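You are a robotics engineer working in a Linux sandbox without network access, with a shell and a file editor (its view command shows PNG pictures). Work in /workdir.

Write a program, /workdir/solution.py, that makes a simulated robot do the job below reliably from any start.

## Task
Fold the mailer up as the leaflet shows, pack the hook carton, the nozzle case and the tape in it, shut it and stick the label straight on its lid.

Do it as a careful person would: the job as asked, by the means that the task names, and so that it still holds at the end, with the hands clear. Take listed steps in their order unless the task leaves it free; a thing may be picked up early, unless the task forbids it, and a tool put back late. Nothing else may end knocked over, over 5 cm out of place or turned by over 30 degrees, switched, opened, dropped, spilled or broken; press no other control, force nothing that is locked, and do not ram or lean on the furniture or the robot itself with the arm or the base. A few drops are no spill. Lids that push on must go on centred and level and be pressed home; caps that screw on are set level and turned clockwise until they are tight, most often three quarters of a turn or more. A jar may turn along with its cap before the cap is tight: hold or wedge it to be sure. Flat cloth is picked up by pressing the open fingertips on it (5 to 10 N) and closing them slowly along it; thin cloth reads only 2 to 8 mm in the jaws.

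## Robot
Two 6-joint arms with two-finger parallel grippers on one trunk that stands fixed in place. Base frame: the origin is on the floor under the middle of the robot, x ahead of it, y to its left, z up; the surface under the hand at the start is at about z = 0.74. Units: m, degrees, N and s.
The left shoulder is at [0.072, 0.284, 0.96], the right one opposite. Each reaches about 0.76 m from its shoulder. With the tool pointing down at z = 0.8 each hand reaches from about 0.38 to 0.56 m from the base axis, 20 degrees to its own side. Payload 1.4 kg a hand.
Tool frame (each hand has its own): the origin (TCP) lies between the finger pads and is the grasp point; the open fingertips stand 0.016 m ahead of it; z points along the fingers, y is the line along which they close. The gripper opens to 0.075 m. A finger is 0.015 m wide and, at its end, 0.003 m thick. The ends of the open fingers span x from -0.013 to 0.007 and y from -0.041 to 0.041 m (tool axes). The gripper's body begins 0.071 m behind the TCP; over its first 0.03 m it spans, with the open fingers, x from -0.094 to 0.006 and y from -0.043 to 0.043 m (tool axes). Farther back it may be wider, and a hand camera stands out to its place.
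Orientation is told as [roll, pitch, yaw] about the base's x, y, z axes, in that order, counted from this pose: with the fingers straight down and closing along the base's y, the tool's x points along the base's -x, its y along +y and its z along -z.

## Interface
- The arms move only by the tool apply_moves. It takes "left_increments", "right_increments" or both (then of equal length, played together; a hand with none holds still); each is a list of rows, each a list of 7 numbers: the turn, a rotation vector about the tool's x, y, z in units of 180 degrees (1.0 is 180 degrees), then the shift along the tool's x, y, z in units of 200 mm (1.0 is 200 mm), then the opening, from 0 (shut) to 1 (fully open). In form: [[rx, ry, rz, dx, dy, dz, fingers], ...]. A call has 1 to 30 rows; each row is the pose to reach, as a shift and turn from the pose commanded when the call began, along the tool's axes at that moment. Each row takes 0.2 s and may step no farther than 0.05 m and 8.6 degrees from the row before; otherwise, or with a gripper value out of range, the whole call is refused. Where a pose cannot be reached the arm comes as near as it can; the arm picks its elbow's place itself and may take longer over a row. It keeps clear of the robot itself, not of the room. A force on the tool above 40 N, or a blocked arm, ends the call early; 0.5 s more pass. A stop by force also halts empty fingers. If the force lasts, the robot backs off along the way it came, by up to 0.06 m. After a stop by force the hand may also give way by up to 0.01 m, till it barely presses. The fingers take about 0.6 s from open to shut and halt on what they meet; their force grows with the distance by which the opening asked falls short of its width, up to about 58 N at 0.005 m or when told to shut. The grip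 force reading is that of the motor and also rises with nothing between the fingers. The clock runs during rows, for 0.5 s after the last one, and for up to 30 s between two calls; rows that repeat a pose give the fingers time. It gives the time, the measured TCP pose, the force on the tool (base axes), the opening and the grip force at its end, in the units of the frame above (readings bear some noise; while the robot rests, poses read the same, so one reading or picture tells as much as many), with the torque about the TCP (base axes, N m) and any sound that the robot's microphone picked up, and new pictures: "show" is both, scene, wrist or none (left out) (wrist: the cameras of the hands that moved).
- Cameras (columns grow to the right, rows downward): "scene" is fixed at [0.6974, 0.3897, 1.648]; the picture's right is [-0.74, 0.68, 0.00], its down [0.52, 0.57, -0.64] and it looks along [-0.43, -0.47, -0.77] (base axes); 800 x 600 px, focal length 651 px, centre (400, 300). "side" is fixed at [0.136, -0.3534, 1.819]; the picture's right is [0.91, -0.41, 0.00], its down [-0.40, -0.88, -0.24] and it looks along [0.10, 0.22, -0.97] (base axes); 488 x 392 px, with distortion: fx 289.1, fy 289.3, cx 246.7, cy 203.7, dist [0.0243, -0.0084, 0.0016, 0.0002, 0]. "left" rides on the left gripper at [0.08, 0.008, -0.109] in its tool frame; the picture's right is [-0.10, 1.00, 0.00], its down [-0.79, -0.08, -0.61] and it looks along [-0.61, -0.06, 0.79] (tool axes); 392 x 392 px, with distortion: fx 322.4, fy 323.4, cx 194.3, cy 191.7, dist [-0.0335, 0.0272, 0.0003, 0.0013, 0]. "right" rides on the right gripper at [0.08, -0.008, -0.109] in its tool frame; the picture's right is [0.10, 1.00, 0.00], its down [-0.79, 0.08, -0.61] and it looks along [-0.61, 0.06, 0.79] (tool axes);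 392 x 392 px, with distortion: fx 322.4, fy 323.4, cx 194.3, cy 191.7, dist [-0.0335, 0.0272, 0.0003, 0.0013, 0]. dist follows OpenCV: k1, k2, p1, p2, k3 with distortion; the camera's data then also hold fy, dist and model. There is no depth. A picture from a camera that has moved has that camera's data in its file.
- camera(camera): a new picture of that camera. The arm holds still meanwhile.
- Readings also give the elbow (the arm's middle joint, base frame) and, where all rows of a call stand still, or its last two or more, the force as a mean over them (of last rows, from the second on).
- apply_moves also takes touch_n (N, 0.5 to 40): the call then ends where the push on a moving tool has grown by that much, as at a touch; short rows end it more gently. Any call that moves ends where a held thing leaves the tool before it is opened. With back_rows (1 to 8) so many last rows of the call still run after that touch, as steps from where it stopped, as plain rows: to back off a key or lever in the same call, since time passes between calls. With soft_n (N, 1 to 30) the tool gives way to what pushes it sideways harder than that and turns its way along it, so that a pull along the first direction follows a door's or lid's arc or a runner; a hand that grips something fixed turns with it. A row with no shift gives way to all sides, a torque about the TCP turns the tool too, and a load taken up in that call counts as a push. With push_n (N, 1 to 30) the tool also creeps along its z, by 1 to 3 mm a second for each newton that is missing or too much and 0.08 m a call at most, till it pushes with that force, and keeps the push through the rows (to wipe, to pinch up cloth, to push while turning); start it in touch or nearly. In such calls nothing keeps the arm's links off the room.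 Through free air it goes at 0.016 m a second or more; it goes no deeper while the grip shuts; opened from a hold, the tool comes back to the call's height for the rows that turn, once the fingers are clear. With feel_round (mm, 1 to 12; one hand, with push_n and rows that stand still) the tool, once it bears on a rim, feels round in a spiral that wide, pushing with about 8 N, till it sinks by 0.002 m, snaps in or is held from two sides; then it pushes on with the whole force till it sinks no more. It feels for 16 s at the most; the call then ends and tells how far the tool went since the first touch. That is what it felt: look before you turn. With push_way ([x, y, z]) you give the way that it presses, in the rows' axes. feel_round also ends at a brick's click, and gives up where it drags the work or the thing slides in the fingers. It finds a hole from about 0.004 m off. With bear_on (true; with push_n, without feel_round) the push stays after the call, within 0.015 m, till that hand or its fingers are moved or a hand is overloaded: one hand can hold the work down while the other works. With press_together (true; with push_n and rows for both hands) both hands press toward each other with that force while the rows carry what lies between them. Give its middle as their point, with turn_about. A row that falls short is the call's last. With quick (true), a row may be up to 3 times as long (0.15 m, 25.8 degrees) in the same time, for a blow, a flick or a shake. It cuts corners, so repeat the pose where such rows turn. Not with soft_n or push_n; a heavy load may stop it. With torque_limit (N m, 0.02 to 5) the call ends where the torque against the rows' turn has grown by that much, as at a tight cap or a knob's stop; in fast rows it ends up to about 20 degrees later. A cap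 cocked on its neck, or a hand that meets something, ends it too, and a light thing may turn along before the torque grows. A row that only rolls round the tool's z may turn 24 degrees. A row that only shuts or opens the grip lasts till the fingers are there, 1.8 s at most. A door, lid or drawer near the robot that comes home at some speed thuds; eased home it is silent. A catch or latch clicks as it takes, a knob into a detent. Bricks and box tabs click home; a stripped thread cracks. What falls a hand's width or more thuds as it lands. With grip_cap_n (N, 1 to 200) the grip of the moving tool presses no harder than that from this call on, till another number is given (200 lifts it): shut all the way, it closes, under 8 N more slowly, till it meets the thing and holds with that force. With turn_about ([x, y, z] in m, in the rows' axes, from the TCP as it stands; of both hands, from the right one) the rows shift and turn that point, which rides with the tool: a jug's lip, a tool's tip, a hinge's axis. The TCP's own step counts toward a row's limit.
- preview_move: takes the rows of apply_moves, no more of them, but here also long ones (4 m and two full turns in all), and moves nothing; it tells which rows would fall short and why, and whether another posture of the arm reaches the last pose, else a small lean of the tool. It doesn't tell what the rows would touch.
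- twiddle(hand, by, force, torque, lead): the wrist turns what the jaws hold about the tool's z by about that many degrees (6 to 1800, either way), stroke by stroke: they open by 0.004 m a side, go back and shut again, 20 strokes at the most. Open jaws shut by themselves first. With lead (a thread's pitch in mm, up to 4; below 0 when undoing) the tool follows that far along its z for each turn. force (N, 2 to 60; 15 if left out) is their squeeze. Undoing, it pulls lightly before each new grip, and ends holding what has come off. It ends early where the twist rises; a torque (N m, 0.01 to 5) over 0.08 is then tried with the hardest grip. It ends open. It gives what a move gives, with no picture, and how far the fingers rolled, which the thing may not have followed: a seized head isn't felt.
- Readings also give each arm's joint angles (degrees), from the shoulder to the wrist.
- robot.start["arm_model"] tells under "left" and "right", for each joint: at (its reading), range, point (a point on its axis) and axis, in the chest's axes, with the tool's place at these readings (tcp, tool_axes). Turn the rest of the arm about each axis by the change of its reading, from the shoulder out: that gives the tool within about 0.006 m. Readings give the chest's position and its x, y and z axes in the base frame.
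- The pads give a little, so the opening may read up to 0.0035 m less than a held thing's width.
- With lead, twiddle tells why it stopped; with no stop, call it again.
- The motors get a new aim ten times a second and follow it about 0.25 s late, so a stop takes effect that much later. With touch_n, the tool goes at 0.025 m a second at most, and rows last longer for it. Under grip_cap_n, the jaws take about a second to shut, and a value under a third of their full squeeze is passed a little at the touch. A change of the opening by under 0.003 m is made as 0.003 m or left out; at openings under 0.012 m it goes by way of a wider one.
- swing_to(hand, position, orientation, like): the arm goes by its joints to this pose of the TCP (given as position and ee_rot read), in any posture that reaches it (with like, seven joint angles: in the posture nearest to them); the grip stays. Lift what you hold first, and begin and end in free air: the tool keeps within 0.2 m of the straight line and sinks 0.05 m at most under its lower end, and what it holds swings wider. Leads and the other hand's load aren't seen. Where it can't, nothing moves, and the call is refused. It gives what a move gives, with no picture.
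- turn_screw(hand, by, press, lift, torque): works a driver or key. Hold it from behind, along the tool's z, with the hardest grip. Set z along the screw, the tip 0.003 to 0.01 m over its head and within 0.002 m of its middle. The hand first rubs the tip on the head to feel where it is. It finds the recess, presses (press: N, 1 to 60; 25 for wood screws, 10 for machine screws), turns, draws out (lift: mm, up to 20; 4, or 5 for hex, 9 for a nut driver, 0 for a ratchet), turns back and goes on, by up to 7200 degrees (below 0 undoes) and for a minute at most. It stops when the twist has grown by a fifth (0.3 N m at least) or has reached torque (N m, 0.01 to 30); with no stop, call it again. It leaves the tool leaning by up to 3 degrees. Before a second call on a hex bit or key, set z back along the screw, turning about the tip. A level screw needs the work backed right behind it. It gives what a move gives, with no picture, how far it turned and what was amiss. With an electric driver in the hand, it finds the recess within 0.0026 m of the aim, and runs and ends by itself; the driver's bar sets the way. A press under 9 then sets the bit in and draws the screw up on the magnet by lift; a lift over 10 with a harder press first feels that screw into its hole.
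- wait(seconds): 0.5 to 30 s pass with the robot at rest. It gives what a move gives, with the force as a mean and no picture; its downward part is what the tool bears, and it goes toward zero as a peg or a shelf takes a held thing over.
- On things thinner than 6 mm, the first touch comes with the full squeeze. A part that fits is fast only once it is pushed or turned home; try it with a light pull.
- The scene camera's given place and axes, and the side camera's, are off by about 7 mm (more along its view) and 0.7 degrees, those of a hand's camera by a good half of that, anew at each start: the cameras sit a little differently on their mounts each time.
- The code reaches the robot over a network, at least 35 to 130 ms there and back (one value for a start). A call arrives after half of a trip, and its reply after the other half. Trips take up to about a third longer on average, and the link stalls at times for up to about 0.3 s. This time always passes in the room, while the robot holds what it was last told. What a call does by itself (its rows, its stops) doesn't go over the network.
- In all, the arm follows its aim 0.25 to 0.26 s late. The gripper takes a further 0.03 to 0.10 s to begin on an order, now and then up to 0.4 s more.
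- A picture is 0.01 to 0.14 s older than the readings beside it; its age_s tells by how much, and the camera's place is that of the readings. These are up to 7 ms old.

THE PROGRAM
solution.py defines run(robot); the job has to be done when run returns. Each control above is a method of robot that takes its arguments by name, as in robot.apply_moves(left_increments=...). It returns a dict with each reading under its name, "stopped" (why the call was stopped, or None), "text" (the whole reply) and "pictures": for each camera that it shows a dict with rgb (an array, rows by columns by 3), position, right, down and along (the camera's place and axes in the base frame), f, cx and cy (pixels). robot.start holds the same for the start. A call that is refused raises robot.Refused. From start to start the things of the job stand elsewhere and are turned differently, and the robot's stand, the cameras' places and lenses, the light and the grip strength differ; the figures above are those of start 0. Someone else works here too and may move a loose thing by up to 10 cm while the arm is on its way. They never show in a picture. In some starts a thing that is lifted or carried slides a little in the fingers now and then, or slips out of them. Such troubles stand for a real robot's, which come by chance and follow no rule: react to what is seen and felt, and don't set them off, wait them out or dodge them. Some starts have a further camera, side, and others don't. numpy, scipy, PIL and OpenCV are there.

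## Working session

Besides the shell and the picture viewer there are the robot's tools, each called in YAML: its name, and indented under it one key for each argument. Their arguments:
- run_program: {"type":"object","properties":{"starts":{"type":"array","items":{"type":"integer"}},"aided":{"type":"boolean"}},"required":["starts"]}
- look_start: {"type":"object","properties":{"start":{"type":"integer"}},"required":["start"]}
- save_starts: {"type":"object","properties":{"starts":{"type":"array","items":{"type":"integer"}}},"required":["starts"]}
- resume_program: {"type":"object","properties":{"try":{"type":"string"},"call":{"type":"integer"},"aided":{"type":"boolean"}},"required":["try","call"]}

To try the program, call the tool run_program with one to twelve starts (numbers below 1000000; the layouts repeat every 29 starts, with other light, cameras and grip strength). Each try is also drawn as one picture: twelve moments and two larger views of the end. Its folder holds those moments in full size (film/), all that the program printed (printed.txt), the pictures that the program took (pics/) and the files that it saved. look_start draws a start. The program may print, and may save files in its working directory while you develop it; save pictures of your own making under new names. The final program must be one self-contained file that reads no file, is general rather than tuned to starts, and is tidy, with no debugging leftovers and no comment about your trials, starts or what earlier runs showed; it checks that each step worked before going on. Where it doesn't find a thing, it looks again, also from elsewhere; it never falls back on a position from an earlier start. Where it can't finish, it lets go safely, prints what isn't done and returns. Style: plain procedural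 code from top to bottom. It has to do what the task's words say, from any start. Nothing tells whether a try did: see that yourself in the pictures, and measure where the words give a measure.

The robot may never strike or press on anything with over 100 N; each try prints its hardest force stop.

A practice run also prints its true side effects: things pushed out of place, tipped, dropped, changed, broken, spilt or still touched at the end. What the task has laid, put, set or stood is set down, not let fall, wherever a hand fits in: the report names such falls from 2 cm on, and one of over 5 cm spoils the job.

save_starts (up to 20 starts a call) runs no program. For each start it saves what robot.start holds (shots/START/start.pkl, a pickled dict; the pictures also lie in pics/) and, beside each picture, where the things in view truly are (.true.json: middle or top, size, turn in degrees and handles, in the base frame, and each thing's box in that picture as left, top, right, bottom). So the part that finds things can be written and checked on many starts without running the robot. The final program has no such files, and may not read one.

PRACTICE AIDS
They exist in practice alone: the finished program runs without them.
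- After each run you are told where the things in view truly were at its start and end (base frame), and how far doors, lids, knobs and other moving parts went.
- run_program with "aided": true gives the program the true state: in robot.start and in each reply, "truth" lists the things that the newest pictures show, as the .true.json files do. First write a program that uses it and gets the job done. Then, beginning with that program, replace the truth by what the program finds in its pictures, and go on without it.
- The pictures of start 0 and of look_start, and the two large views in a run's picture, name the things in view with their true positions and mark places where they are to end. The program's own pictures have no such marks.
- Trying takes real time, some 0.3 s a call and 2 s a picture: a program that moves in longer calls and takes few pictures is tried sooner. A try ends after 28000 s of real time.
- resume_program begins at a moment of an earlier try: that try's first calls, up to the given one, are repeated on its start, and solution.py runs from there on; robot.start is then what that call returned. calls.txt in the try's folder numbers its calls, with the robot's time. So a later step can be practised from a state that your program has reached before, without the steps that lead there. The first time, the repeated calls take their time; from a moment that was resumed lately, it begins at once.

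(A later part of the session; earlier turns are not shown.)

```bash
cd /workdir && cat src/c_frame.py src/d_model.py src/e_walls.py src/f_sides.py
```

```text
# ---------------------------------------------------------------- poses in the mailer's frame

def stance(yaw=0.0, ahead=0.0, out=0.0):
    """Axes of the left tool in the mailer's frame.

    From pointing down with the camera toward the robot, it is turned about the vertical (90 puts the camera
    inward), leans outward and then points so far ahead.
    """
    return turn(Y, -ahead) @ turn(X, -out) @ turn(Z, yaw) @ DOWN


def at(hand, point, axes, opening=0.0, finger=0):
    """Waypoint that puts the fingertips (or with finger 1 or -1, that one's pad) at a point.

    Point and opening are in mm. All is told as for the left hand and mirrored for the right.
    """
    origin, frame = frame_of(S.pose)
    mirror = np.diag([1, SIGN[hand], 1])
    p = (np.array(point) - finger * opening / 2 * axes[:, 1]) / 1000 - axes @ TIP
    return origin + frame @ mirror @ p, frame @ mirror @ axes @ mirror, opening / 1000


def trace(hand, way, **options):
    """Take the fingertips along waypoints, each given as for at()."""
    return move({hand: [at(hand, *stop) for stop in way]}, **options)


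def polar(angle, along, above=0.0):
    """Level distance from a crease and height of a point on a panel that is folded up by this angle."""
    c, s = np.cos(np.radians(angle)), np.sin(np.radians(angle))
    return along * c - above * s, 1.5 + along * s + above * c




def lag(hand):
    """How far the fingertips are held back from where they were sent (mm, told as for the left hand)."""
    (p, R), (aim_p, aim_R) = where(hand), aim(hand)
    return frame_of(S.pose)[1].T @ (p + R @ TIP - aim_p - aim_R @ TIP) * 1000 * [1, SIGN[hand], 1]


def hold(hand, u, v, axes, opening=0.0):
    """Pin the card to the table with the fingertips."""
    trace(hand, [((u, v, 60), axes, opening), ((u, v, 14), axes, opening)])
    trace(hand, [((u, v, -2), axes, opening)], step=0.006)


def lift_edge(hand, u, v, length, top=48, opening=55):
    """Pry a flat side panel off the table: one pad pushes on its cut edge and takes it up briskly by friction.

    While the edge is on the pad it holds the fingers back, which tells that it came along.
    """
    def pad(out, z):
        return (u, v + out, z), stance(0, 3, 8), opening, 1

    trace(hand, [pad(10, 50)])
    for push in (14, 17, 11, 20):
        trace(hand, [pad(10, 12)])
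        trace(hand, [pad(10, -5)], step=0.005)
        floor = lag(hand)[2] - 5
        trace(hand, [pad(9, floor - 0.5), pad(-push, floor - 0.5)], step=0.005)
        arc = [polar(angle, length) for angle in np.linspace(0, top, 4)[1:]]
        trace(hand, [pad(out - length - push, floor + z - 2.5) for out, z in arc], step=0.02)
        held = lag(hand)[1] > 6.5
        trace(hand, [pad(12, 45)])
        if held:
            return
    raise Failed("a panel does not come off the table")


def pause(seconds):
    S.last = S.robot.wait(seconds=seconds)
# ---------------------------------------------------------------- the mailer as hinged panels

def both_sides(half):
    return half + [(u, -v) for u, v in half[::-1]]


# Each panel: the one it hangs on, the way from its crease to its end, how far out that crease lies, and its
# outline in the flat blank (mm). Side panels are given for the left and mirrored.
MIDDLE_PANELS = {
    "front": ("base", (-1, 0), 54, both_sides([(-54, 90), (-118.5, 90), (-118.5, 10), (-113, 8.5), (-109.5, 4)])),
    "back": ("base", (1, 0), 54, both_sides([(54, 90), (118.5, 90)])),
    "lid": ("back", (1, 0), 118.5, both_sides([(118.5, 82.5), (223, 82.5)])),
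    "flap": ("lid", (1, 0), 223, both_sides([(223, 77.5), (263, 77.5), (272.6, 74.4), (279.5, 67.4), (282.8, 58)]))}
SIDE_PANELS = {
    "front ear": ("front", 90, [(-116.5, 90), (-114.8, 115.3), (-100.6, 139.5), (-60, 139.5), (-56, 90)]),
    "back ear": ("back", 90, [(56, 90), (60, 139.5), (100.6, 139.5), (114.8, 115.3), (116.5, 90)]),
    "wing": ("lid", 82.5, [(120, 82.5), (127.4, 102.8), (135.4, 113.6), (148.6, 126.4), (165.3, 138), (196.8, 138),
                           (217, 82.5)]),
    "outer": ("base", 93.3, [(-55.1, 93.3), (-55.1, 158.4), (55.1, 158.4), (55.1, 93.3)]),
    "top": ("outer", 158.4, [(-51.2, 158.4), (-51.2, 165.1), (51.2, 165.1), (51.2, 158.4)]),
    "inner": ("top", 165.1, [(-51, 165.1), (-47.8, 227.3), (47.8, 227.3), (51, 165.1)])}
PANELS = {"base": (None, None, 0, both_sides([(-54, 93.3), (54, 93.3)])), **MIDDLE_PANELS}
for _hand in HANDS:
    for _name, (_parent, _crease, _outline) in SIDE_PANELS.items():
        PANELS[_hand + " " + _name] = (_parent if _parent in PANELS else _hand + " " + _parent, (0, SIGN[_hand]),
                                       _crease, [(u, v * SIGN[_hand]) for u, v in _outline[::SIGN[_hand]]])


def placings(folds):
    """For each panel the turn and shift (mm) that take it from the flat blank to its place in the mailer's frame."""
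    placed = {"base": (np.eye(3), np.zeros(3))}
    for name, (parent, way, crease, _) in list(PANELS.items())[1:]:
        R, p = placed[parent]
        hinge = np.array([way[0] * crease, way[1] * crease, 1.5])
        fold = turn([way[1], -way[0], 0], folds.get(name, 0))
        placed[name] = R @ fold, p + R @ (hinge - fold @ hinge)
    return placed


def grip(panel, folds, uv, slant, opening=0.0):
    """Stop that pinches a left panel at a point of the flat blank.

    Seen on the flat blank, the hand comes from the left, or by the slant from the lid's side.
    """
    R, p = placings(folds)[panel]
    back = R @ [np.sin(np.radians(slant)), np.cos(np.radians(slant)), 0]
    return R @ np.r_[uv, 1.5] + p, np.column_stack([np.cross(R[:, 2], back), -R[:, 2], -back]), opening
# ---------------------------------------------------------------- front and back wall

def ear_grip(wall, angle, bend, slant, opening=0.0, back=0.0):
    """Stop that pinches the ear of the front or back wall, the hand slanting toward the wall's upper edge."""
    s = 1 if wall == "back" else -1
    uv = np.array([92 * s, 113]) + back * turn(Z, -s * slant)[:2, 1]
    return grip("left %s ear" % wall, {wall: angle, "left %s ear" % wall: bend}, uv, s * slant, opening)


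def carry(hand, way, **options):
    """Go through (mailer's pose, stop) pairs, taking the mailer along."""
    waypoints = []
    for pose, stop in way:
        S.pose = np.array(pose, float)
        waypoints.append(at(hand, *stop))
    move({hand: waypoints}, **options)


def park(hand):
    go(hand, *park_pose(hand), step=0.045)


def take_ear(wall, slant):
    """Pry the right ear of a flat wall off the table and pinch it."""
    u = 78 if wall == "back" else -78
    pin = stance(-90, 5 if wall == "back" else 15, 20)
    hold("left", u, 55, pin)
    locate()
    lift_edge("right", u, 139.5, 49.5)
    point, axes, _ = ear_grip(wall, 0, 45, slant)
    trace("right", [(point + [0, 55, 35], axes, 34), (point + [0, 52, 0], axes, 34)])
    trace("right", [(point, axes, 34)], step=0.015)
    trace("right", [(point, axes, 0)], rest=3)
    trace("left", [((u, 55, 70), pin)])
    park("left")


def raise_back_wall(y):
    trace("right", [ear_grip("back", angle, 50, 0) for angle in (0, 15, 30, 42, 54)], step=0.015)
    carry("right", [((0.35, y, -15), ear_grip("back", 54, 50, 0))], step=0.015)
    pause(2)
    trace("right", [ear_grip("back", 40, 45, 0), ear_grip("back", 26, 34, 0)], step=0.015)
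    trace("right", [ear_grip("back", 26, 34, 0, 20)], rest=2)
    locate()
    trace("right", [ear_grip("back", 24, 40, 40, 20)])
    trace("right", [ear_grip("back", 24, 40, 40)], rest=3)
    way = [((x, y, yaw), ear_grip("back", angle, bend, 40)) for angle, bend, x, yaw in [
        (40, 48, 0.35, -12), (60, 40, 0.36, -8), (80, 20, 0.38, -4), (100, 0, 0.39, 0), (120, -8, 0.39, 0),
        (135, -12, 0.39, 0), (143, -13, 0.39, 0)]]
    carry("right", way, step=0.015)
    pause(3)
    carry("right", way[:2:-1] + [((0.43, y, 18), ear_grip("back", 86, 10, 40))], step=0.015)
    trace("right", [ear_grip("back", 86, 10, 40, 25)], rest=3)
    trace("right", [ear_grip("back", 86, 10, 40, 25, 55)])
    trace("right", [((20, 190, 110), stance(0, 3, 8), 55)])
    locate()


FRONT_GRIP = np.array([-54.0, 55, 48]), stance(-90, 0, 22)


def raise_front_wall(y):
    way = [((x, y, yaw), ear_grip("front", angle, bend, 45)) for angle, bend, x, yaw in [
        (30, 45, 0.43, 18), (60, 30, 0.41, 15), (80, 15, 0.39, 14), (100, 3, 0.37, 14), (120, -6, 0.35, 18)]]
    carry("right", way, step=0.015)
    pause(5)
    carry("right", [way[-2], ((0.39, y, 0), ear_grip("front", 92, 15, 45))], step=0.015)
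    locate()
    point, axes = FRONT_GRIP
    trace("left", [(point - 60 * axes[:, 2], axes, 45)])
    trace("left", [(point, axes, 45)], step=0.02)
    trace("left", [(point, axes, 0)], rest=3)
# ---------------------------------------------------------------- ears and side walls

def bear_down(hand, force):
    """Lower the hand till it presses on the mailer with about that force."""
    for _ in range(5):
        missing = force / STIFFNESS - lag(hand)[2]
        if missing < 1:
            break
        p, R = aim(hand)
        go(hand, p - Z * missing / 1000, R, step=0.005)


def let_go(hand, opening, back):
    """Take the load off, open the jaws so wide and draw them back so far (mm)."""
    p, R = where(hand)
    go(hand, p, R)
    go(hand, p, R, opening / 1000, rest=2, grip_cap_n=200)
    go(hand, p - R[:, 2] * back / 1000, R)


def turned(hand, point, axis, angle):
    """Waypoint that turns the hand about a line of the mailer's frame."""
    origin, frame = frame_of(S.pose)
    centre, spin, (p, R) = origin + frame @ point / 1000, turn(frame @ axis, angle), aim(hand)
    return centre + spin @ (p - centre), spin @ R, S.opening[hand]


def tilt_front_wall(hand, angle):
    move({hand: [turned(hand, [-54, 0, 1.5], Y, angle - S.folds["front"])]}, swing=3)
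    S.folds["front"] = angle


def shift_mailer(hand, pose):
    """Slide the mailer, which this hand holds, to a new pose."""
    p, R = where(hand)
    go(hand, p, R)
    spin = turn(Z, pose[2] - S.pose[2])
    go(hand, frame_of(pose)[0] + spin @ (p - frame_of(S.pose)[0]), spin @ R, step=0.015, swing=4)
    S.pose = np.array(pose, float)
    go(hand, *where(hand))


def take_front_wall(hand):
    angle = S.folds["front"]
    ahead, z = polar(angle, 46.5)
    point, axes = np.array([-54 - ahead, 60, z]), stance(-90, 90 - angle, 26)
    trace(hand, [(point - 60 * axes[:, 2] + [0, 0, 50], axes, 45), (point - 50 * axes[:, 2], axes, 45)])
    trace(hand, [(point, axes, 45)], step=0.02)
    trace(hand, [(point, axes, 0)], rest=3)


def insist(hand, stop, most=30):
    """Make up for what the arm gives under a springy load at this stop."""
    for _ in range(2):
        extra = -lag(hand)
        trace(hand, [(stop[0] + extra * min(1, most / np.linalg.norm(extra)), *stop[1:])], step=0.01)


EAR_STANCES = {"back": {0: (0, 0, 52), 45: (5, 5, 56), 80: (20, 32, 48), 105: (22, 48, 30), 138: (15, 48, 28)},
               "front": {0: (-45, 20, 20), 45: (0, 25, 35), 90: (-15, 28, 35), 138: (-60, 10, 45)}}


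def fold_ear(hand, wall, peak=146):
    """Push an ear round from behind with the shut fingertips, so far that it springs back to square.

    They slide toward the ear's end meanwhile, so that their friction keeps the wall drawn upright.
    """
    def stop(bend, along, off=5):
        R, p = placings({wall: upright, "left %s ear" % wall: bend})["left %s ear" % wall]
        stances = EAR_STANCES[wall]
        angles = [np.interp(bend, list(stances), column) for column in zip(*stances.values())]
        return R @ [85 if wall == "back" else -83, 90 + along, -off] + p, stance(*angles), 0

    upright = S.folds[wall] if wall == "front" else (S.folds[wall] + 85) / 2
    first = min(S.folds["%s %s ear" % (hand, wall)], 60)
    point, axes, _ = stop(first, 30, off=22)
    trace(hand, [(point + [0, 40, 70], axes), (point + [0, 35, 5], axes), (point, axes)])
    way = [stop(bend, np.interp(bend, [0, 70, peak], [32, 28, 40])) for bend in np.linspace(first, peak, 10)]
    trace(hand, way, step=0.015)
    insist(hand, way[-1])
    pause(3)
    trace(hand, [stop(125, 43), stop(105, 48), stop(90, 52), stop(70, 45, off=14)], step=0.015)
    point, axes, _ = stop(70, 45, off=14)
    trace(hand, [(point + [0, 45, 60], axes)])


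def on_inner_wall(outer, roll, along, u=0.0):
    """Point on the outer face of the left inner wall, so far from its crease."""
    R, p = placings({"left outer": outer, "left top": roll / 2, "left inner": roll / 2})["left inner"]
    return R @ [u, 165.1 + along, 0] + p


def leaning(out, ahead):
    """Axes of a tool that points ahead and keeps its pads level along u."""
    return turn(X, -out) @ stance(0, ahead)


def raise_side(hand):
    """Take the flat side panel up by its cut edge and crease its outer wall, which springs half way back."""
    def edge(out, z):
        return (0, 227.3 + out, z), stance(0, 3, 8), 55, 1

    def face(outer, roll, along, out, ahead, opening):
        return on_inner_wall(outer, roll, along) + [0, 0, floor - 1], leaning(out, ahead), opening, 1

    trace(hand, [((20, 220, 130), stance(0, 3, 25), 55), edge(10, 50), edge(10, 12)])
    trace(hand, [edge(10, -5)], step=0.005)
    floor = lag(hand)[2] - 5
    trace(hand, [edge(9, floor - 0.5), edge(-14, floor - 0.5)], step=0.005)
    trace(hand, [face(3, 10, 48, 8, 3, 55), face(8, 20, 48, 12, 3, 55), face(15, 25, 48, 20, 3, 55)], step=0.02)
    rep("edge", hand)
    trace(hand, [face(30, 30, 48, 35, 10, 55), face(45, 30, 48, 40, 15, 50), face(60, 30, 48, 40, 20, 45),
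                 face(75, 30, 48, 40, 25, 45), face(90, 35, 48, 40, 25, 45)], step=0.02)
    trace(hand, [face(60, 20, 48, 40, 20, 45), face(30, 10, 55, 45, 15, 55), face(25, 0, 90, 45, 15, 55)], step=0.02)


def pinch_ears(hand):
    """Stand the back wall up by its ear, then take both ears of this side where their ends meet.

    A light pinch that slides down them draws the back wall the rest of the way.
    """
    def on_ear(angle, v, opening, back=0):
        R, p = placings({"back": angle})["back"]
        axes = turn(Y, 90 - angle) @ leaning(0, 44)
        return R @ [81, v, 23] + p - back * axes[:, 2], axes, opening

    axes, angle = leaning(0, 40), S.folds["back"]
    trace(hand, [((0, 190, 170), leaning(20, 25), 28), ((-5, 94, 130), leaning(0, 30), 28)])
    if angle < 80:
        trace(hand, [on_ear(angle, 94, 28, 60)])
        trace(hand, [on_ear(angle, 94, 28)], step=0.02)
        trace(hand, [on_ear(angle, 91, 0)], rest=3)
        trace(hand, [on_ear(a, 90, 0) for a in np.linspace(angle, 92, 5)[1:]])
        peek("standing", hand, hand)
        trace(hand, [on_ear(88, 92, 28)], rest=2)
        locate("stood")
    else:
        trace(hand, [((14, 94, 80), axes, 28)])
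    trace(hand, [((11, 93, 22), axes, 28)], step=0.015)
    trace(hand, [((11, 90, 22), axes, 0)], rest=6, grip_cap_n=8)
    peek("light", hand, hand)
    level = where(hand)[0][2] - (86.5 - S.folds["back"]) / 900
    for _ in range(6):
        missing = where(hand)[0][2] - level
        if missing < 0.001:
            break
        go(hand, aim(hand)[0] - Z * (missing + 0.001), aim(hand)[1], step=0.004)
        rep("   step", hand)
    locate("slid")
    go(hand, *aim(hand), rest=3, grip_cap_n=200)
    bear_down(hand, 19)
    peek("firm", hand, hand)


def roll_side(hand):
    """Roll the side wall over the ears and squeeze it. A light pinch that slides down then draws the tabs home."""
    def face(outer, roll, out, ahead, opening):
        axes = leaning(out, ahead)
        return on_inner_wall(outer, roll, 45, -10) + 3 * axes[:, 1], axes, opening, -1

    axes = leaning(0, 28)
    trace(hand, [((-10, 235, 110), leaning(40, 15), 0), ((-10, 230, 60), leaning(50, 15), 0)])
    trace(hand, [face(25, 5, 50, 15, 0), face(45, 15, 50, 15, 0), face(70, 20, 45, 20, 0), face(90, 35, 35, 28, 0),
                 face(90, 60, 20, 28, 0), face(90, 85, 0, 28, 10)], step=0.02)
    peek("over", hand, hand)
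    trace(hand, [((-10, 42, 72), axes, 70, -1)], rest=1)
    peek("open", hand, hand)
    trace(hand, [((-10, v, z), axes, opening, -1) for v, z, opening in ((43, 58, 68), (49, 43, 56))], step=0.008)
    peek("half", hand, hand)
    trace(hand, [((-8, v, z), axes, opening, -1) for v, z, opening in ((59, 31, 42), (73, 22, 26))], step=0.008)
    peek("rolled", hand, hand)
    trace(hand, [((-8, 90, 24), axes, 0)], rest=3)
    peek("squeezed", hand, hand)
    trace(hand, [((-8, 90, 22), axes, 0)], rest=3, grip_cap_n=10)
    peek("light", hand, hand)
    trace(hand, [((-8, 90, 2), axes, 0)], step=0.004)
    clicked = "click" in S.last["text"]
    peek("slid", hand, hand)
    return clicked


def hold_side(hand):
    """Pinch the finished side wall, the hand leaning well back out of the other one's way."""
    axes = leaning(0, 44)
    trace(hand, [((-5, 90, 20), leaning(0, 28), 24)], rest=2, grip_cap_n=200)
    trace(hand, [((8, 90, 22), axes, 24)])
    trace(hand, [((8, 90, 22), axes, 0)], rest=3)
    bear_down(hand, 19)


def prepare_side(hand):
    trace(hand, [((60, 200, 130), stance(0, 0, 30), 0)])
    fold_ear(hand, "back")
    locate("back ear")
    fold_ear(hand, "front")
    locate("front ear")
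    raise_side(hand)
    locate("raised")
```

```bash
cd /workdir && cat src/g_pack.py src/h_lid.py src/i_label.py dev/devlib.py dev/e3.py
```

```text
# ---------------------------------------------------------------- packing

# Length and width of each thing, and where along v it goes (mm).
GOODS = {"hook carton": (75, 48, 52), "nozzle case": (62, 40, 1), "tape": (49, 49, -52)}


def choose_grasp(name, centre, yaw):
    """Hand's yaw and lean for a thing, and whether it is taken by its ends."""
    heading = np.degrees(np.arctan2(centre[1] + 0.3, centre[0] - 0.06))
    yaws = [heading + k for k in (0, 20, -20, 40, -40, 65, -65, 90, -90)] if name == "tape" else [yaw, yaw + 180]
    choices = [(y, lean, False) for lean in (32, 36, 40, 44) for y in yaws]
    if name == "nozzle case":
        choices += [(y + 90, lean, True) for lean in (32, 36, 40) for y in yaws]
    for hand_yaw, lean, by_ends in choices:
        R = turn(Z, hand_yaw) @ stance(0, lean)
        if all(room("right", *read_pose("right", centre + Z * up + 0.004 * R[:, 2] - R @ TIP, R)) > 3 for up in (0, 0.05)):
            return hand_yaw, lean, by_ends
    raise Failed("the %s is out of reach" % name)


def pick(name, centre, yaw):
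    """Take a thing gently by two sides and lift it."""
    hand_yaw, lean, by_ends = choose_grasp(name, centre, yaw)
    width = GOODS[name][0 if by_ends else 1] / 1000
    R, opening = turn(Z, hand_yaw) @ stance(0, lean), min(JAW, width + 0.022)
    p = centre + turn(Z, hand_yaw) @ [0.004, 0, -0.002] - R @ TIP
    move({"right": [(p + Z * 0.05 - 0.04 * R[:, 2], R, opening), (p + Z * 0.025, R, opening)]})
    go("right", p, R, step=0.008)
    go("right", p, R, 0, rest=6, grip_cap_n=12)
    rep("gripped", "right"); print("grip", S.last["right_grip_force"], hand_yaw, lean, by_ends)
    go("right", p + Z * 0.05, R, step=0.015, holding=True)
    return lean, by_ends


def put_in(name, lean, by_ends):
    """Set the held thing on the mailer's floor. Beside a wall the hand leans away from it."""
    v, width = -GOODS[name][2], GOODS[name][0 if by_ends else 1]
    axes = stance(-90, 0, lean) if by_ends else leaning(-v / 4.7, lean)
    u, z = 0 if by_ends else lean * 1.3 - 33, 14
    p, R = aim("right")
    move({"right": [(np.r_[p[:2] - 0.1 * unit(p[:2] - [0.06, -0.3]), TABLE + 0.13], R, 0),
                    at("right", (u - 12, v * 0.6, 110), axes)]}, holding=True)
    trace("right", [((u, v * 0.7, 60), axes), ((u, v, 25), axes)], step=0.015, holding=True)
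    trace("right", [((u, v, z), axes)], step=0.005)
    rep("down", "right")
    trace("right", [((u, v, z), axes, width + 6)], rest=2)
    trace("right", [((u, v, 32), axes, width + 6)], step=0.008)
    trace("right", [((u - 3, v * 0.7, 60), axes, width + 6), ((u - 15, v * 0.6, 115), axes, width + 6)])
# ---------------------------------------------------------------- the lid

def on_lid(lid, flap, u, v):
    """Point on the outer face of the lid or its flap, from its place on the flat blank."""
    R, p = placings({"back": 90, "lid": lid, "flap": flap})["lid" if u < 223 else "flap"]
    return R @ [u, v, 0] + p


def take_side(hand):
    """Pinch a finished side wall from above and bear down on it."""
    axes = leaning(0, 48)
    travel({hand: at(hand, (-32, 135, 110), leaning(15, 30), 26)})
    trace(hand, [((-26, 90, 84), leaning(0, 44), 26)])
    trace(hand, [((-14, 90, 48), axes, 26)], step=0.015)
    trace(hand, [((-14, 90, 48), axes, 0)], rest=3, grip_cap_n=200)
    bear_down(hand, 20)


def leave_side(hand):
    let_go(hand, 26, 0)
    trace(hand, [((-26, 90, 82), leaning(0, 44), 26), ((-32, 135, 110), leaning(15, 30), 26)], step=0.025)


def crease_flap():
    """Pinch the flap and fold it right over, so that it springs back to about square.

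    The lid is tipped back meanwhile, as the hand cannot point upward.
    """
    def stop(lid, flap, opening=0, back=0):
        point, axes, _ = grip("flap", {"back": 90, "lid": lid, "flap": flap}, (254, 50), 35)
        return point - back * axes[:, 2], axes @ turn(Z, 180), opening

    lid = S.folds["back"] + S.folds["lid"] - 90
    travel({"right": at("right", *stop(lid, 0, 45, 60))})
    trace("right", [stop(lid, 0, 45)], step=0.02)
    trace("right", [stop(lid, 0)], rest=3, grip_cap_n=200)
    peek("pinched", "scene", *HANDS)
    for state in ((-15, 30), (-30, 70), (-44, 110), (-53, 135), (-55, 146)):
        trace("right", [stop(*state)], swing=5)
        peek("%d %d" % state, "scene", *HANDS)
    pause(4)
    trace("right", [stop(-44, 115), stop(-25, 90), stop(0, 80)], swing=5)
    peek("back", "scene", *HANDS)
    trace("right", [stop(0, 80, 24)], rest=2)
    trace("right", [stop(-4, 80, 24, 55)])


def crease_wing(hand):
    """Pinch a wing and fold it square; it springs half way back."""
    def stop(bend, opening, back=0):
        point, axes, _ = grip("left wing", {"back": 90, "lid": lid, "left wing": bend}, (176, 120), 22)
        return point - back * axes[:, 2], axes, opening

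    lid = S.folds["back"] + S.folds["lid"] - 90
    travel({hand: at(hand, *stop(5, 56, 50))})
    trace(hand, [stop(2, 56)], step=0.02)
    trace(hand, [stop(2, 0)], rest=3, grip_cap_n=200)
    trace(hand, [stop(bend, 0) for bend in np.linspace(2, 96, 8)], rest=6)
    peek("square", "scene", hand)
    trace(hand, [stop(72, 0), stop(52, 0)])
    trace(hand, [stop(52, 24)], rest=2)
    trace(hand, [stop(52, 24, 45)])


def flatten_wing(hand, gap):
    """Push a creased wing in with one finger and squeeze it toward the lid, so that it springs back to square."""
    def stop(v, opening, off=1):
        return R @ [168, v, -off] + p, axes, opening, 1

    folds = {"back": 90, "lid": S.folds["back"] + S.folds["lid"] - 90}
    R, p = placings(folds)["lid"]
    axes = grip("left wing", folds, (176, 120), 22)[1]
    travel({hand: at(hand, *stop(142, 34, 9))})
    trace(hand, [stop(84, 34, 9), stop(68, 32, 4), stop(59, 28)], step=0.012)
    peek("in", "scene", hand)
    trace(hand, [stop(58, gap)], rest=6)
    peek("squeezed", "scene", hand)
    trace(hand, [stop(60, 30), stop(74, 36, 4), stop(125, 36, 7)], step=0.015)


def astride(lid, flap, ahead, along=42, slack=0):
    """Stop with the near fingertip on the flap, so far from its crease, and the far finger on the lid."""
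    axes = stance(-90, ahead, 0) @ turn(Y, -np.interp(lid + flap, [70, 150], [35, 15]))
    front, ridge = on_lid(lid, flap, 223 + along, 0), on_lid(lid, 0, 222.9, 0)
    down = on_lid(lid, 0, 221.9, 0) - ridge
    back = ridge + down * ((front - ridge) @ axes[:, 2]) / (down @ axes[:, 2]) * (ahead < lid)
    return front, axes, (back - front) @ axes[:, 1] + slack, -1


def on_ridge(lid, u, ahead, opening, down=0):
    """Stop with the far finger's tip on the lid."""
    return on_lid(lid, 0, u, 0) - [0, 0, down], stance(-90, ahead, 0) @ turn(Y, -15), opening, 1


def shut_lid(hand):
    """Hold the flap folded under between the jaws, swing the lid down, let the flap out and press the lid home."""
    lid = S.folds["back"] + S.folds["lid"] - 90
    point, *rest = astride(lid, S.folds["flap"], 0, slack=10)
    travel({hand: at(hand, point + [0, 110, 15], stance(-90, 0, 42), *rest[1:])})
    trace(hand, [(point + [0, 0, 12], *rest)], step=0.02)
    for state in ((lid + 8, 90, -3, 42, 7), (lid + 12, 102, -6, 42, 4), (8, 115, -3), (14, 118, 20), (27, 118, 34), (40, 118, 44), (52, 118, 46), (63, 118, 46, 38)):
        trace(hand, [astride(*state)], step=0.008, swing=5)
        peek("%d %d" % state[:2], "scene", hand)
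    checkpoint("m")
    for state in ((68, 203, 30, 45, 2), (72, 203, 12, 45, 2), (90, 203, 5, 45, 6)):
        trace(hand, [on_ridge(*state)], step=0.008, swing=5)
        peek("%d %d" % (state[0], state[2]), "scene", hand)
    pause(15)
    trace(hand, [on_ridge(90, 203, 5, 45, -12)], step=0.003)
    peek("slow", "scene")
    trace(hand, [on_ridge(90, 203, 5, 45, -70)], step=0.015)
# ---------------------------------------------------------------- the label

FEEDER = 75  # height of the label on it, mm
LID = 67.5


def label_grip(dip, slant, u, v, z, opening=0.0, roll=0.0):
    """Stop for the lower pad, with the jaws over and under the label's near edge.

    The hand slants in from the left, and the plane between its jaws dips toward the label's far edge.
    """
    axes = turn(X, roll) @ turn(Y, dip) @ turn(Z, -slant) @ np.column_stack([-Y, -Z, X])
    return np.array([u, v, z], float), axes, opening, 1


def on_corner(dip, back=0):
    """Place along u and height of the pinch when the label's near strip is bent up by the dip."""
    out, z = polar(dip, 17 + back)
    return -15 - out, z - 1.5


def take_label(dip, slant):
    """Scoop up the label's free left corner, pinch it and peel the label off sideways."""
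    opening, (u, z) = np.interp(dip, [35, 65], [26, 42]), on_corner(dip)
    under = min(-36, -43.5 + 8 / np.tan(np.radians(dip)))
    travel({"left": at("left", *label_grip(dip, slant, -62, 44, FEEDER + 40, opening))})
    trace("left", [label_grip(dip, slant, -62, 44, FEEDER - 8, opening)], step=0.015)
    trace("left", [label_grip(dip, slant, under, 40, FEEDER - 8, opening)], step=0.008)
    lab("under", "left")
    trace("left", [label_grip(dip, slant, under, 40, FEEDER - 2, opening),
                   label_grip(dip, slant, u, 40, FEEDER + z, opening)], step=0.005)
    lab("up", "left")
    trace("left", [label_grip(dip, slant, u, 40, FEEDER + z)], rest=3, grip_cap_n=200)
    lab("shut", "left")
    way = []
    for roll, line in ((8, 28), (16, 25), (24, 15), (24, -10), (24, -50), (24, -150)):
        point = [0, line, FEEDER] + turn(X, roll) @ [u, 40 - line, z]
        way.append(label_grip(dip, slant, *point, roll=roll))
    trace("left", way, step=0.005, swing=3, holding=True)
    lab("off", "left", "scene")


def lay_label(dip, slant):
    """Lay the label on the lid, pin its far edge with the right hand and draw the lower finger out."""
    (u, z), (out, up) = on_corner(dip), on_corner(dip, 40)
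    travel({"left": at("left", *label_grip(dip, slant, u, 20, LID + 90))})
    trace("left", [label_grip(dip, slant, u, 20, LID + z + 1)], step=0.008, holding=True)
    lab("laid", "scene")
    axes = stance(0, 10, 22)
    travel({"right": at("right", (32, 50, 110), axes, 0)})
    trace("right", [((32, 40, LID + 8), axes)], step=0.012)
    trace("right", [((32, 40, LID - 2), axes)], step=0.004)
    bear_down("right", 12)
    lab("pinned", "scene")
    trace("left", [label_grip(dip, slant, u, 20, LID + z + 1, 12)], rest=3)
    trace("left", [label_grip(dip, slant, out, 20, LID + up + 1, 12)], step=0.005)
    lab("free", "scene")
    trace("left", [label_grip(dip, slant, out, 60, LID + 80, 12)])
    park("left")


def press_label():
    """Press the label down along its middle, then along its far and near strip."""
    axes = stance(0, 10, 10)
    depth = -lag("right")[2]
    for u in (0, 32, -29):
        trace("right", [((u, 60, LID + 15), axes)], step=0.02)
        trace("right", [((u, 60, LID - 2), axes)], step=0.005)
        bear_down("right", 12)
        p, R = aim("right")
        go("right", p + frame_of(S.pose)[1] @ [0, 0.082, 0], R, step=0.006)
        rep("wiped", "right")
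        go("right", aim("right")[0] + Z * 0.02, R)
        lab("wiped", "scene")
# ---------------------------------------------------------------- dev only
import pickle, time, os
np.set_printoptions(precision=1, suppress=True, linewidth=200)
LOG = []
_T0 = time.time()
_look0 = look
def look(name):
    r = S.robot.camera(camera=name)
    v = View(name, hand_camera(name, reading(name)) if name in HANDS else S.fixed[name], r["pictures"][name]["rgb"])
    S.truth = r.get("truth")
    LOG.append(dict(tag=getattr(S, "tag", ""), name=name, cam=tuple(v.camera), rgb=v.rgb, truth=S.truth, t=S.last["t"], hands={h: (*where(h), S.last[h + "_opening"]) for h in HANDS}, pose=getattr(S, "pose", None), folds=dict(getattr(S, "folds", {}))))
    return v
def dump():
    pickle.dump(LOG, open("log.pkl", "wb"))
class Counting:
    def __init__(self, robot, n=0): self.r = robot; self.n = n; self.start = robot.start
    def __getattr__(self, k):
        f = getattr(self.r, k)
        if k == "Refused": return f
        def g(**kw):
            self.n += 1
            return f(**kw)
        return g
def checkpoint(name):
    d = {k: v for k, v in vars(S).items() if k != "robot"}
    d["last"] = {k: v for k, v in d["last"].items() if k != "pictures"}
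    d["fixed"] = {k: tuple(v) for k, v in S.fixed.items()}; d["mount"] = {k: tuple(v) for k, v in S.mount.items()}
    d["calls"] = S.robot.n
    pickle.dump(d, open(f"ck_{name}.pkl", "wb"))
    print("CK", name, "call", S.robot.n, "t", S.last["t"], "wall %.0f" % (time.time() - _T0))
def restore(robot, path):
    vars(S).update(pickle.load(open(path, "rb")))
    S.fixed = {k: Camera(*v) for k, v in S.fixed.items()}; S.mount = {k: Camera(*v) for k, v in S.mount.items()}
    S.robot = Counting(robot, S.calls); S.heard = []
def local(p):
    o, A = frame_of(S.pose)
    return A.T @ (p - o) * 1000
def rep(tag, *hands):
    o, A = frame_of(S.pose)
    for h in hands or HANDS:
        p, R = where(h); pa, Ra = aim(h)
        print(tag, h[0], "tip", local(p + R @ TIP), "lag", A.T @ (p + R @ TIP - pa - Ra @ TIP) * 1000, "rot", A.T @ turn_of(R @ Ra.T), "F", A.T @ S.last[h + "_ft_force"], "op %.1f" % (S.last[h + "_opening"] * 1000), S.last["stopped"] or "", *[l for l in S.last["text"].split("\n") if "reach" in l or "sound" in l or "click" in l])
def angles(tag, *cams):
    S.tag = tag; T = {}
    for c in cams or ("scene",):
        look(c)
        T.update({t["name"]: t for t in S.truth or []})
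    m = T.get("mailer")
    short = lambda n: "".join(w[0] for w in n.split()[1:]).upper()
    print(tag, "TRUE", m and (np.round(np.array(m["centre"]) * 1000), m["yaw"] + 90, m["tilt"]), " ".join("%s=%.0f" % (short(n), t["now"]) for n, t in sorted(T.items()) if "now" in t and abs(t["now"]) > 1))
    return T
def tell(tag, *hands):
    T = {t["name"]: t for t in S.last.get("truth") or []}
    m = T.get("mailer")
    short = lambda n: "".join(w[0] for w in n.split()[1:]).upper()
    print(tag, "t%.0f" % S.last["t"], m and ((local(np.array(m["centre"]))[:2]), "%.0f" % (m["yaw"] + 90 - S.pose[2]), m["tilt"]), " ".join("%s=%.0f" % (short(n), t["now"]) for n, t in sorted(T.items()) if "now" in t and abs(t["now"]) > 1))
    for h in hands: rep("   ", h)
    return T
_move0 = move
def move(ways, **kw):
    for h, way in ways.items():
        r = [round(room(h, *read_pose(h, *w[:2]))) for w in way]
        if min(r) < 3: print("ROOM", h, r)
    ok = _move0(ways, **kw)
    if not ok:
        print("SHORT", S.stopped, [l for l in S.last["text"].split("\n") if "reach" in l])
        if not kw.get("touch_n"): dump(); raise SystemExit
    return ok
_send0 = send
def send(rows, **kw):
    r = _send0(rows, **kw)
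    if r: print("STOP", r[:70])
    for l in S.last["text"].split("\n"):
        if any(k in l for k in ("sound", "click", "heard", "thud")): print("SOUND", l)
    return r
FULL = {"front": "front wall", "back": "back wall", "lid": "lid", "flap": "tuck flap"}
for _h in HANDS: FULL.update({_h + " front ear": _h + " front ear", _h + " back ear": _h + " back ear", _h + " wing": _h + " lid wing", _h + " outer": _h + " outer wall", _h + " top": _h + " wall top", _h + " inner": _h + " inner wall"})
def true_state(*cams):
    T = {}
    for c in cams or ("scene", "side"):
        look(c); T.update({t["name"]: t for t in S.truth or []})
    if "mailer" not in T:
        cs = []
        for n, k in (("back wall", 0.054), ("front wall", -0.054), ("lid", 0.053)):
            if "mailer " + n in T:
                t = T["mailer " + n]; a = np.array(t["axis"]) * np.sign(t["axis"][1]); yw = np.degrees(np.arctan2(-a[0], a[1]))
                cs.append(np.r_[np.array(t["pivot"][:2]) - k * turn(Z, yw)[:2, 0], yw])
        c = np.mean(cs, 0); T["mailer"] = dict(centre=[*c[:2], 0.741], yaw=c[2] - 90, tilt=0)
    m = T["mailer"]; pose = np.array([*m["centre"][:2], (m["yaw"] + 90 + 90) % 180 - 90])
    piv = [T["mailer " + n] for n in ("back wall", "front wall") if "mailer " + n in T]
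    if not hasattr(S, "gauge"): S.gauge = S.pose - pose
    folds = dict(getattr(S, "folds", {}))
    folds.update({k: T["mailer " + n]["now"] for k, n in FULL.items() if "mailer " + n in T})
    S.fresh = {k for k, n in FULL.items() if "mailer " + n in T}
    if "back" not in S.fresh:
        for n, lid in (("lid", 0), ("left lid wing", 0.45), ("right lid wing", 0.45), ("tuck flap", 0.62)):
            if "mailer " + n in T and (not lid or abs(folds.get("lid", 0)) < 5):
                d = turn(Z, -pose[2]) @ (np.array(T["mailer " + n]["pivot"]) - [*pose[:2], 0.7415])
                folds["back"] = np.degrees(np.arctan2(d[2], d[0] - 0.054)) - lid * folds.get("lid", 0); S.fresh.add("back"); break
    return pose + S.gauge, folds, m["tilt"], T
def cheat(tag="", *cams):
    S.tag = tag
    pose, S.folds, tilt, S.T = true_state(*cams)
    print(tag, "t%.0f" % S.last["t"], "moved", local(np.r_[pose[:2], TABLE])[:2], "%.0f" % (pose[2] - S.pose[2]), "tilt", tilt, " ".join("%s=%.0f%s" % ("".join(w[0] for w in k.split()).upper() if " " in k else k, v, "" if k in S.fresh else "?") for k, v in S.folds.items() if abs(v) > 2))
    S.pose = pose
def preview(hand, stops):
    p0, R0 = S.command[hand]; rows = []
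    for st in stops:
        p, R, op = at(hand, *st); p, R = read_pose(hand, p, R)
        rows.append([*(turn_of(R0.T @ R) / 180), *(R0.T @ (p - p0) / 0.2), op / JAW])
    return S.robot.preview_move(**{hand + "_increments": rows})

def locate(tag=""):
    cheat(tag)

def fine(tag=""):
    S.tag = tag; f = true_state("scene")[1]
    print(tag, " ".join("%s=%.1f" % ("".join(w[0] for w in k.split()).upper() if " " in k else k, v) for k, v in f.items() if abs(v) > 2 and k in S.fresh))

def peek(tag, cam, *hands):
    S.tag = tag; look(cam)
    short = lambda n: "".join(w[0] for w in n.split()[1:]).upper()
    print(tag, " ".join("%s=%.1f" % (short(t["name"]), t["now"]) for t in sorted(S.truth or [], key=lambda t: t["name"]) if "now" in t and abs(t["now"]) > 2))
    for h in hands: rep("    ", h); print("       grip %.1f" % S.last[h + "_grip_force"])
def cheat_item(name):
    T = true_state()[3]; t = T[name]; m = T["mailer"]
    c = np.array(t["centre"]); g = S.gauge
    p = np.r_[m["centre"][:2], 0] + np.r_[g[:2], 0] + turn(Z, g[2]) @ (c - np.r_[m["centre"][:2], 0])
    return p, t["yaw"] + g[2]
def show_items():
    T = S.T
    for n in GOODS:
        if n in T:
            m = T["mailer"]; t = T[n]
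            print("  ", n, turn(Z, -m["yaw"] - 90) @ (np.array(t["centre"]) - [*m["centre"][:2], TABLE]) * 1000, "yaw %.0f" % ((t["yaw"] - m["yaw"]) % 180 - 90), "tilt", t["tilt"])
def lab(tag, *cams):
    S.tag = tag; T = {}
    for c in cams:
        look(c); T.update({t["name"]: t for t in S.truth or []})
    t = T.get("label"); f = T.get("mailer lid"); S.T = T
    if t and f:
        a = np.array(f["axis"]) * np.sign(f["axis"][1]); yw = np.degrees(np.arctan2(-a[0], a[1]))
        d = turn(Z, -yw) @ (np.array(t["centre"]) - f["pivot"]) * 1000 + [52.25, 0, 0]
        print(tag, "label off", d, "yaw %.0f" % (t["yaw"] + 90 - yw), "tilt", t["tilt"], "z", (np.array(t["foot_top_z"]) - TABLE) * 1000, "lid", f["now"], "box", f["pivot"][:2])
    else: print(tag, t and (t["centre"], t["yaw"], t["tilt"], t["foot_top_z"]), T.get("label feeder", {}).get("centre"))
    rep("", "left")
def run(robot):
    restore(robot, "/workdir/runs/105_start28/ck_o.pkl")
    p, R = aim("left"); go("left", p - 0.03 * R[:, 2], R)
    take_label(65, 20)
    checkpoint("p")
    S.pose = S.box
    lay_label(30, 20)
    checkpoint("q")
    trace("right", [((32, 40, LID + 15), stance(0, 10, 22))])
    press_label()
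    trace("right", [((-40, 20, LID + 60), stance(0, 0, 0), 75)]); lab("end", "right", "scene")
    park("right")
    dump()
```

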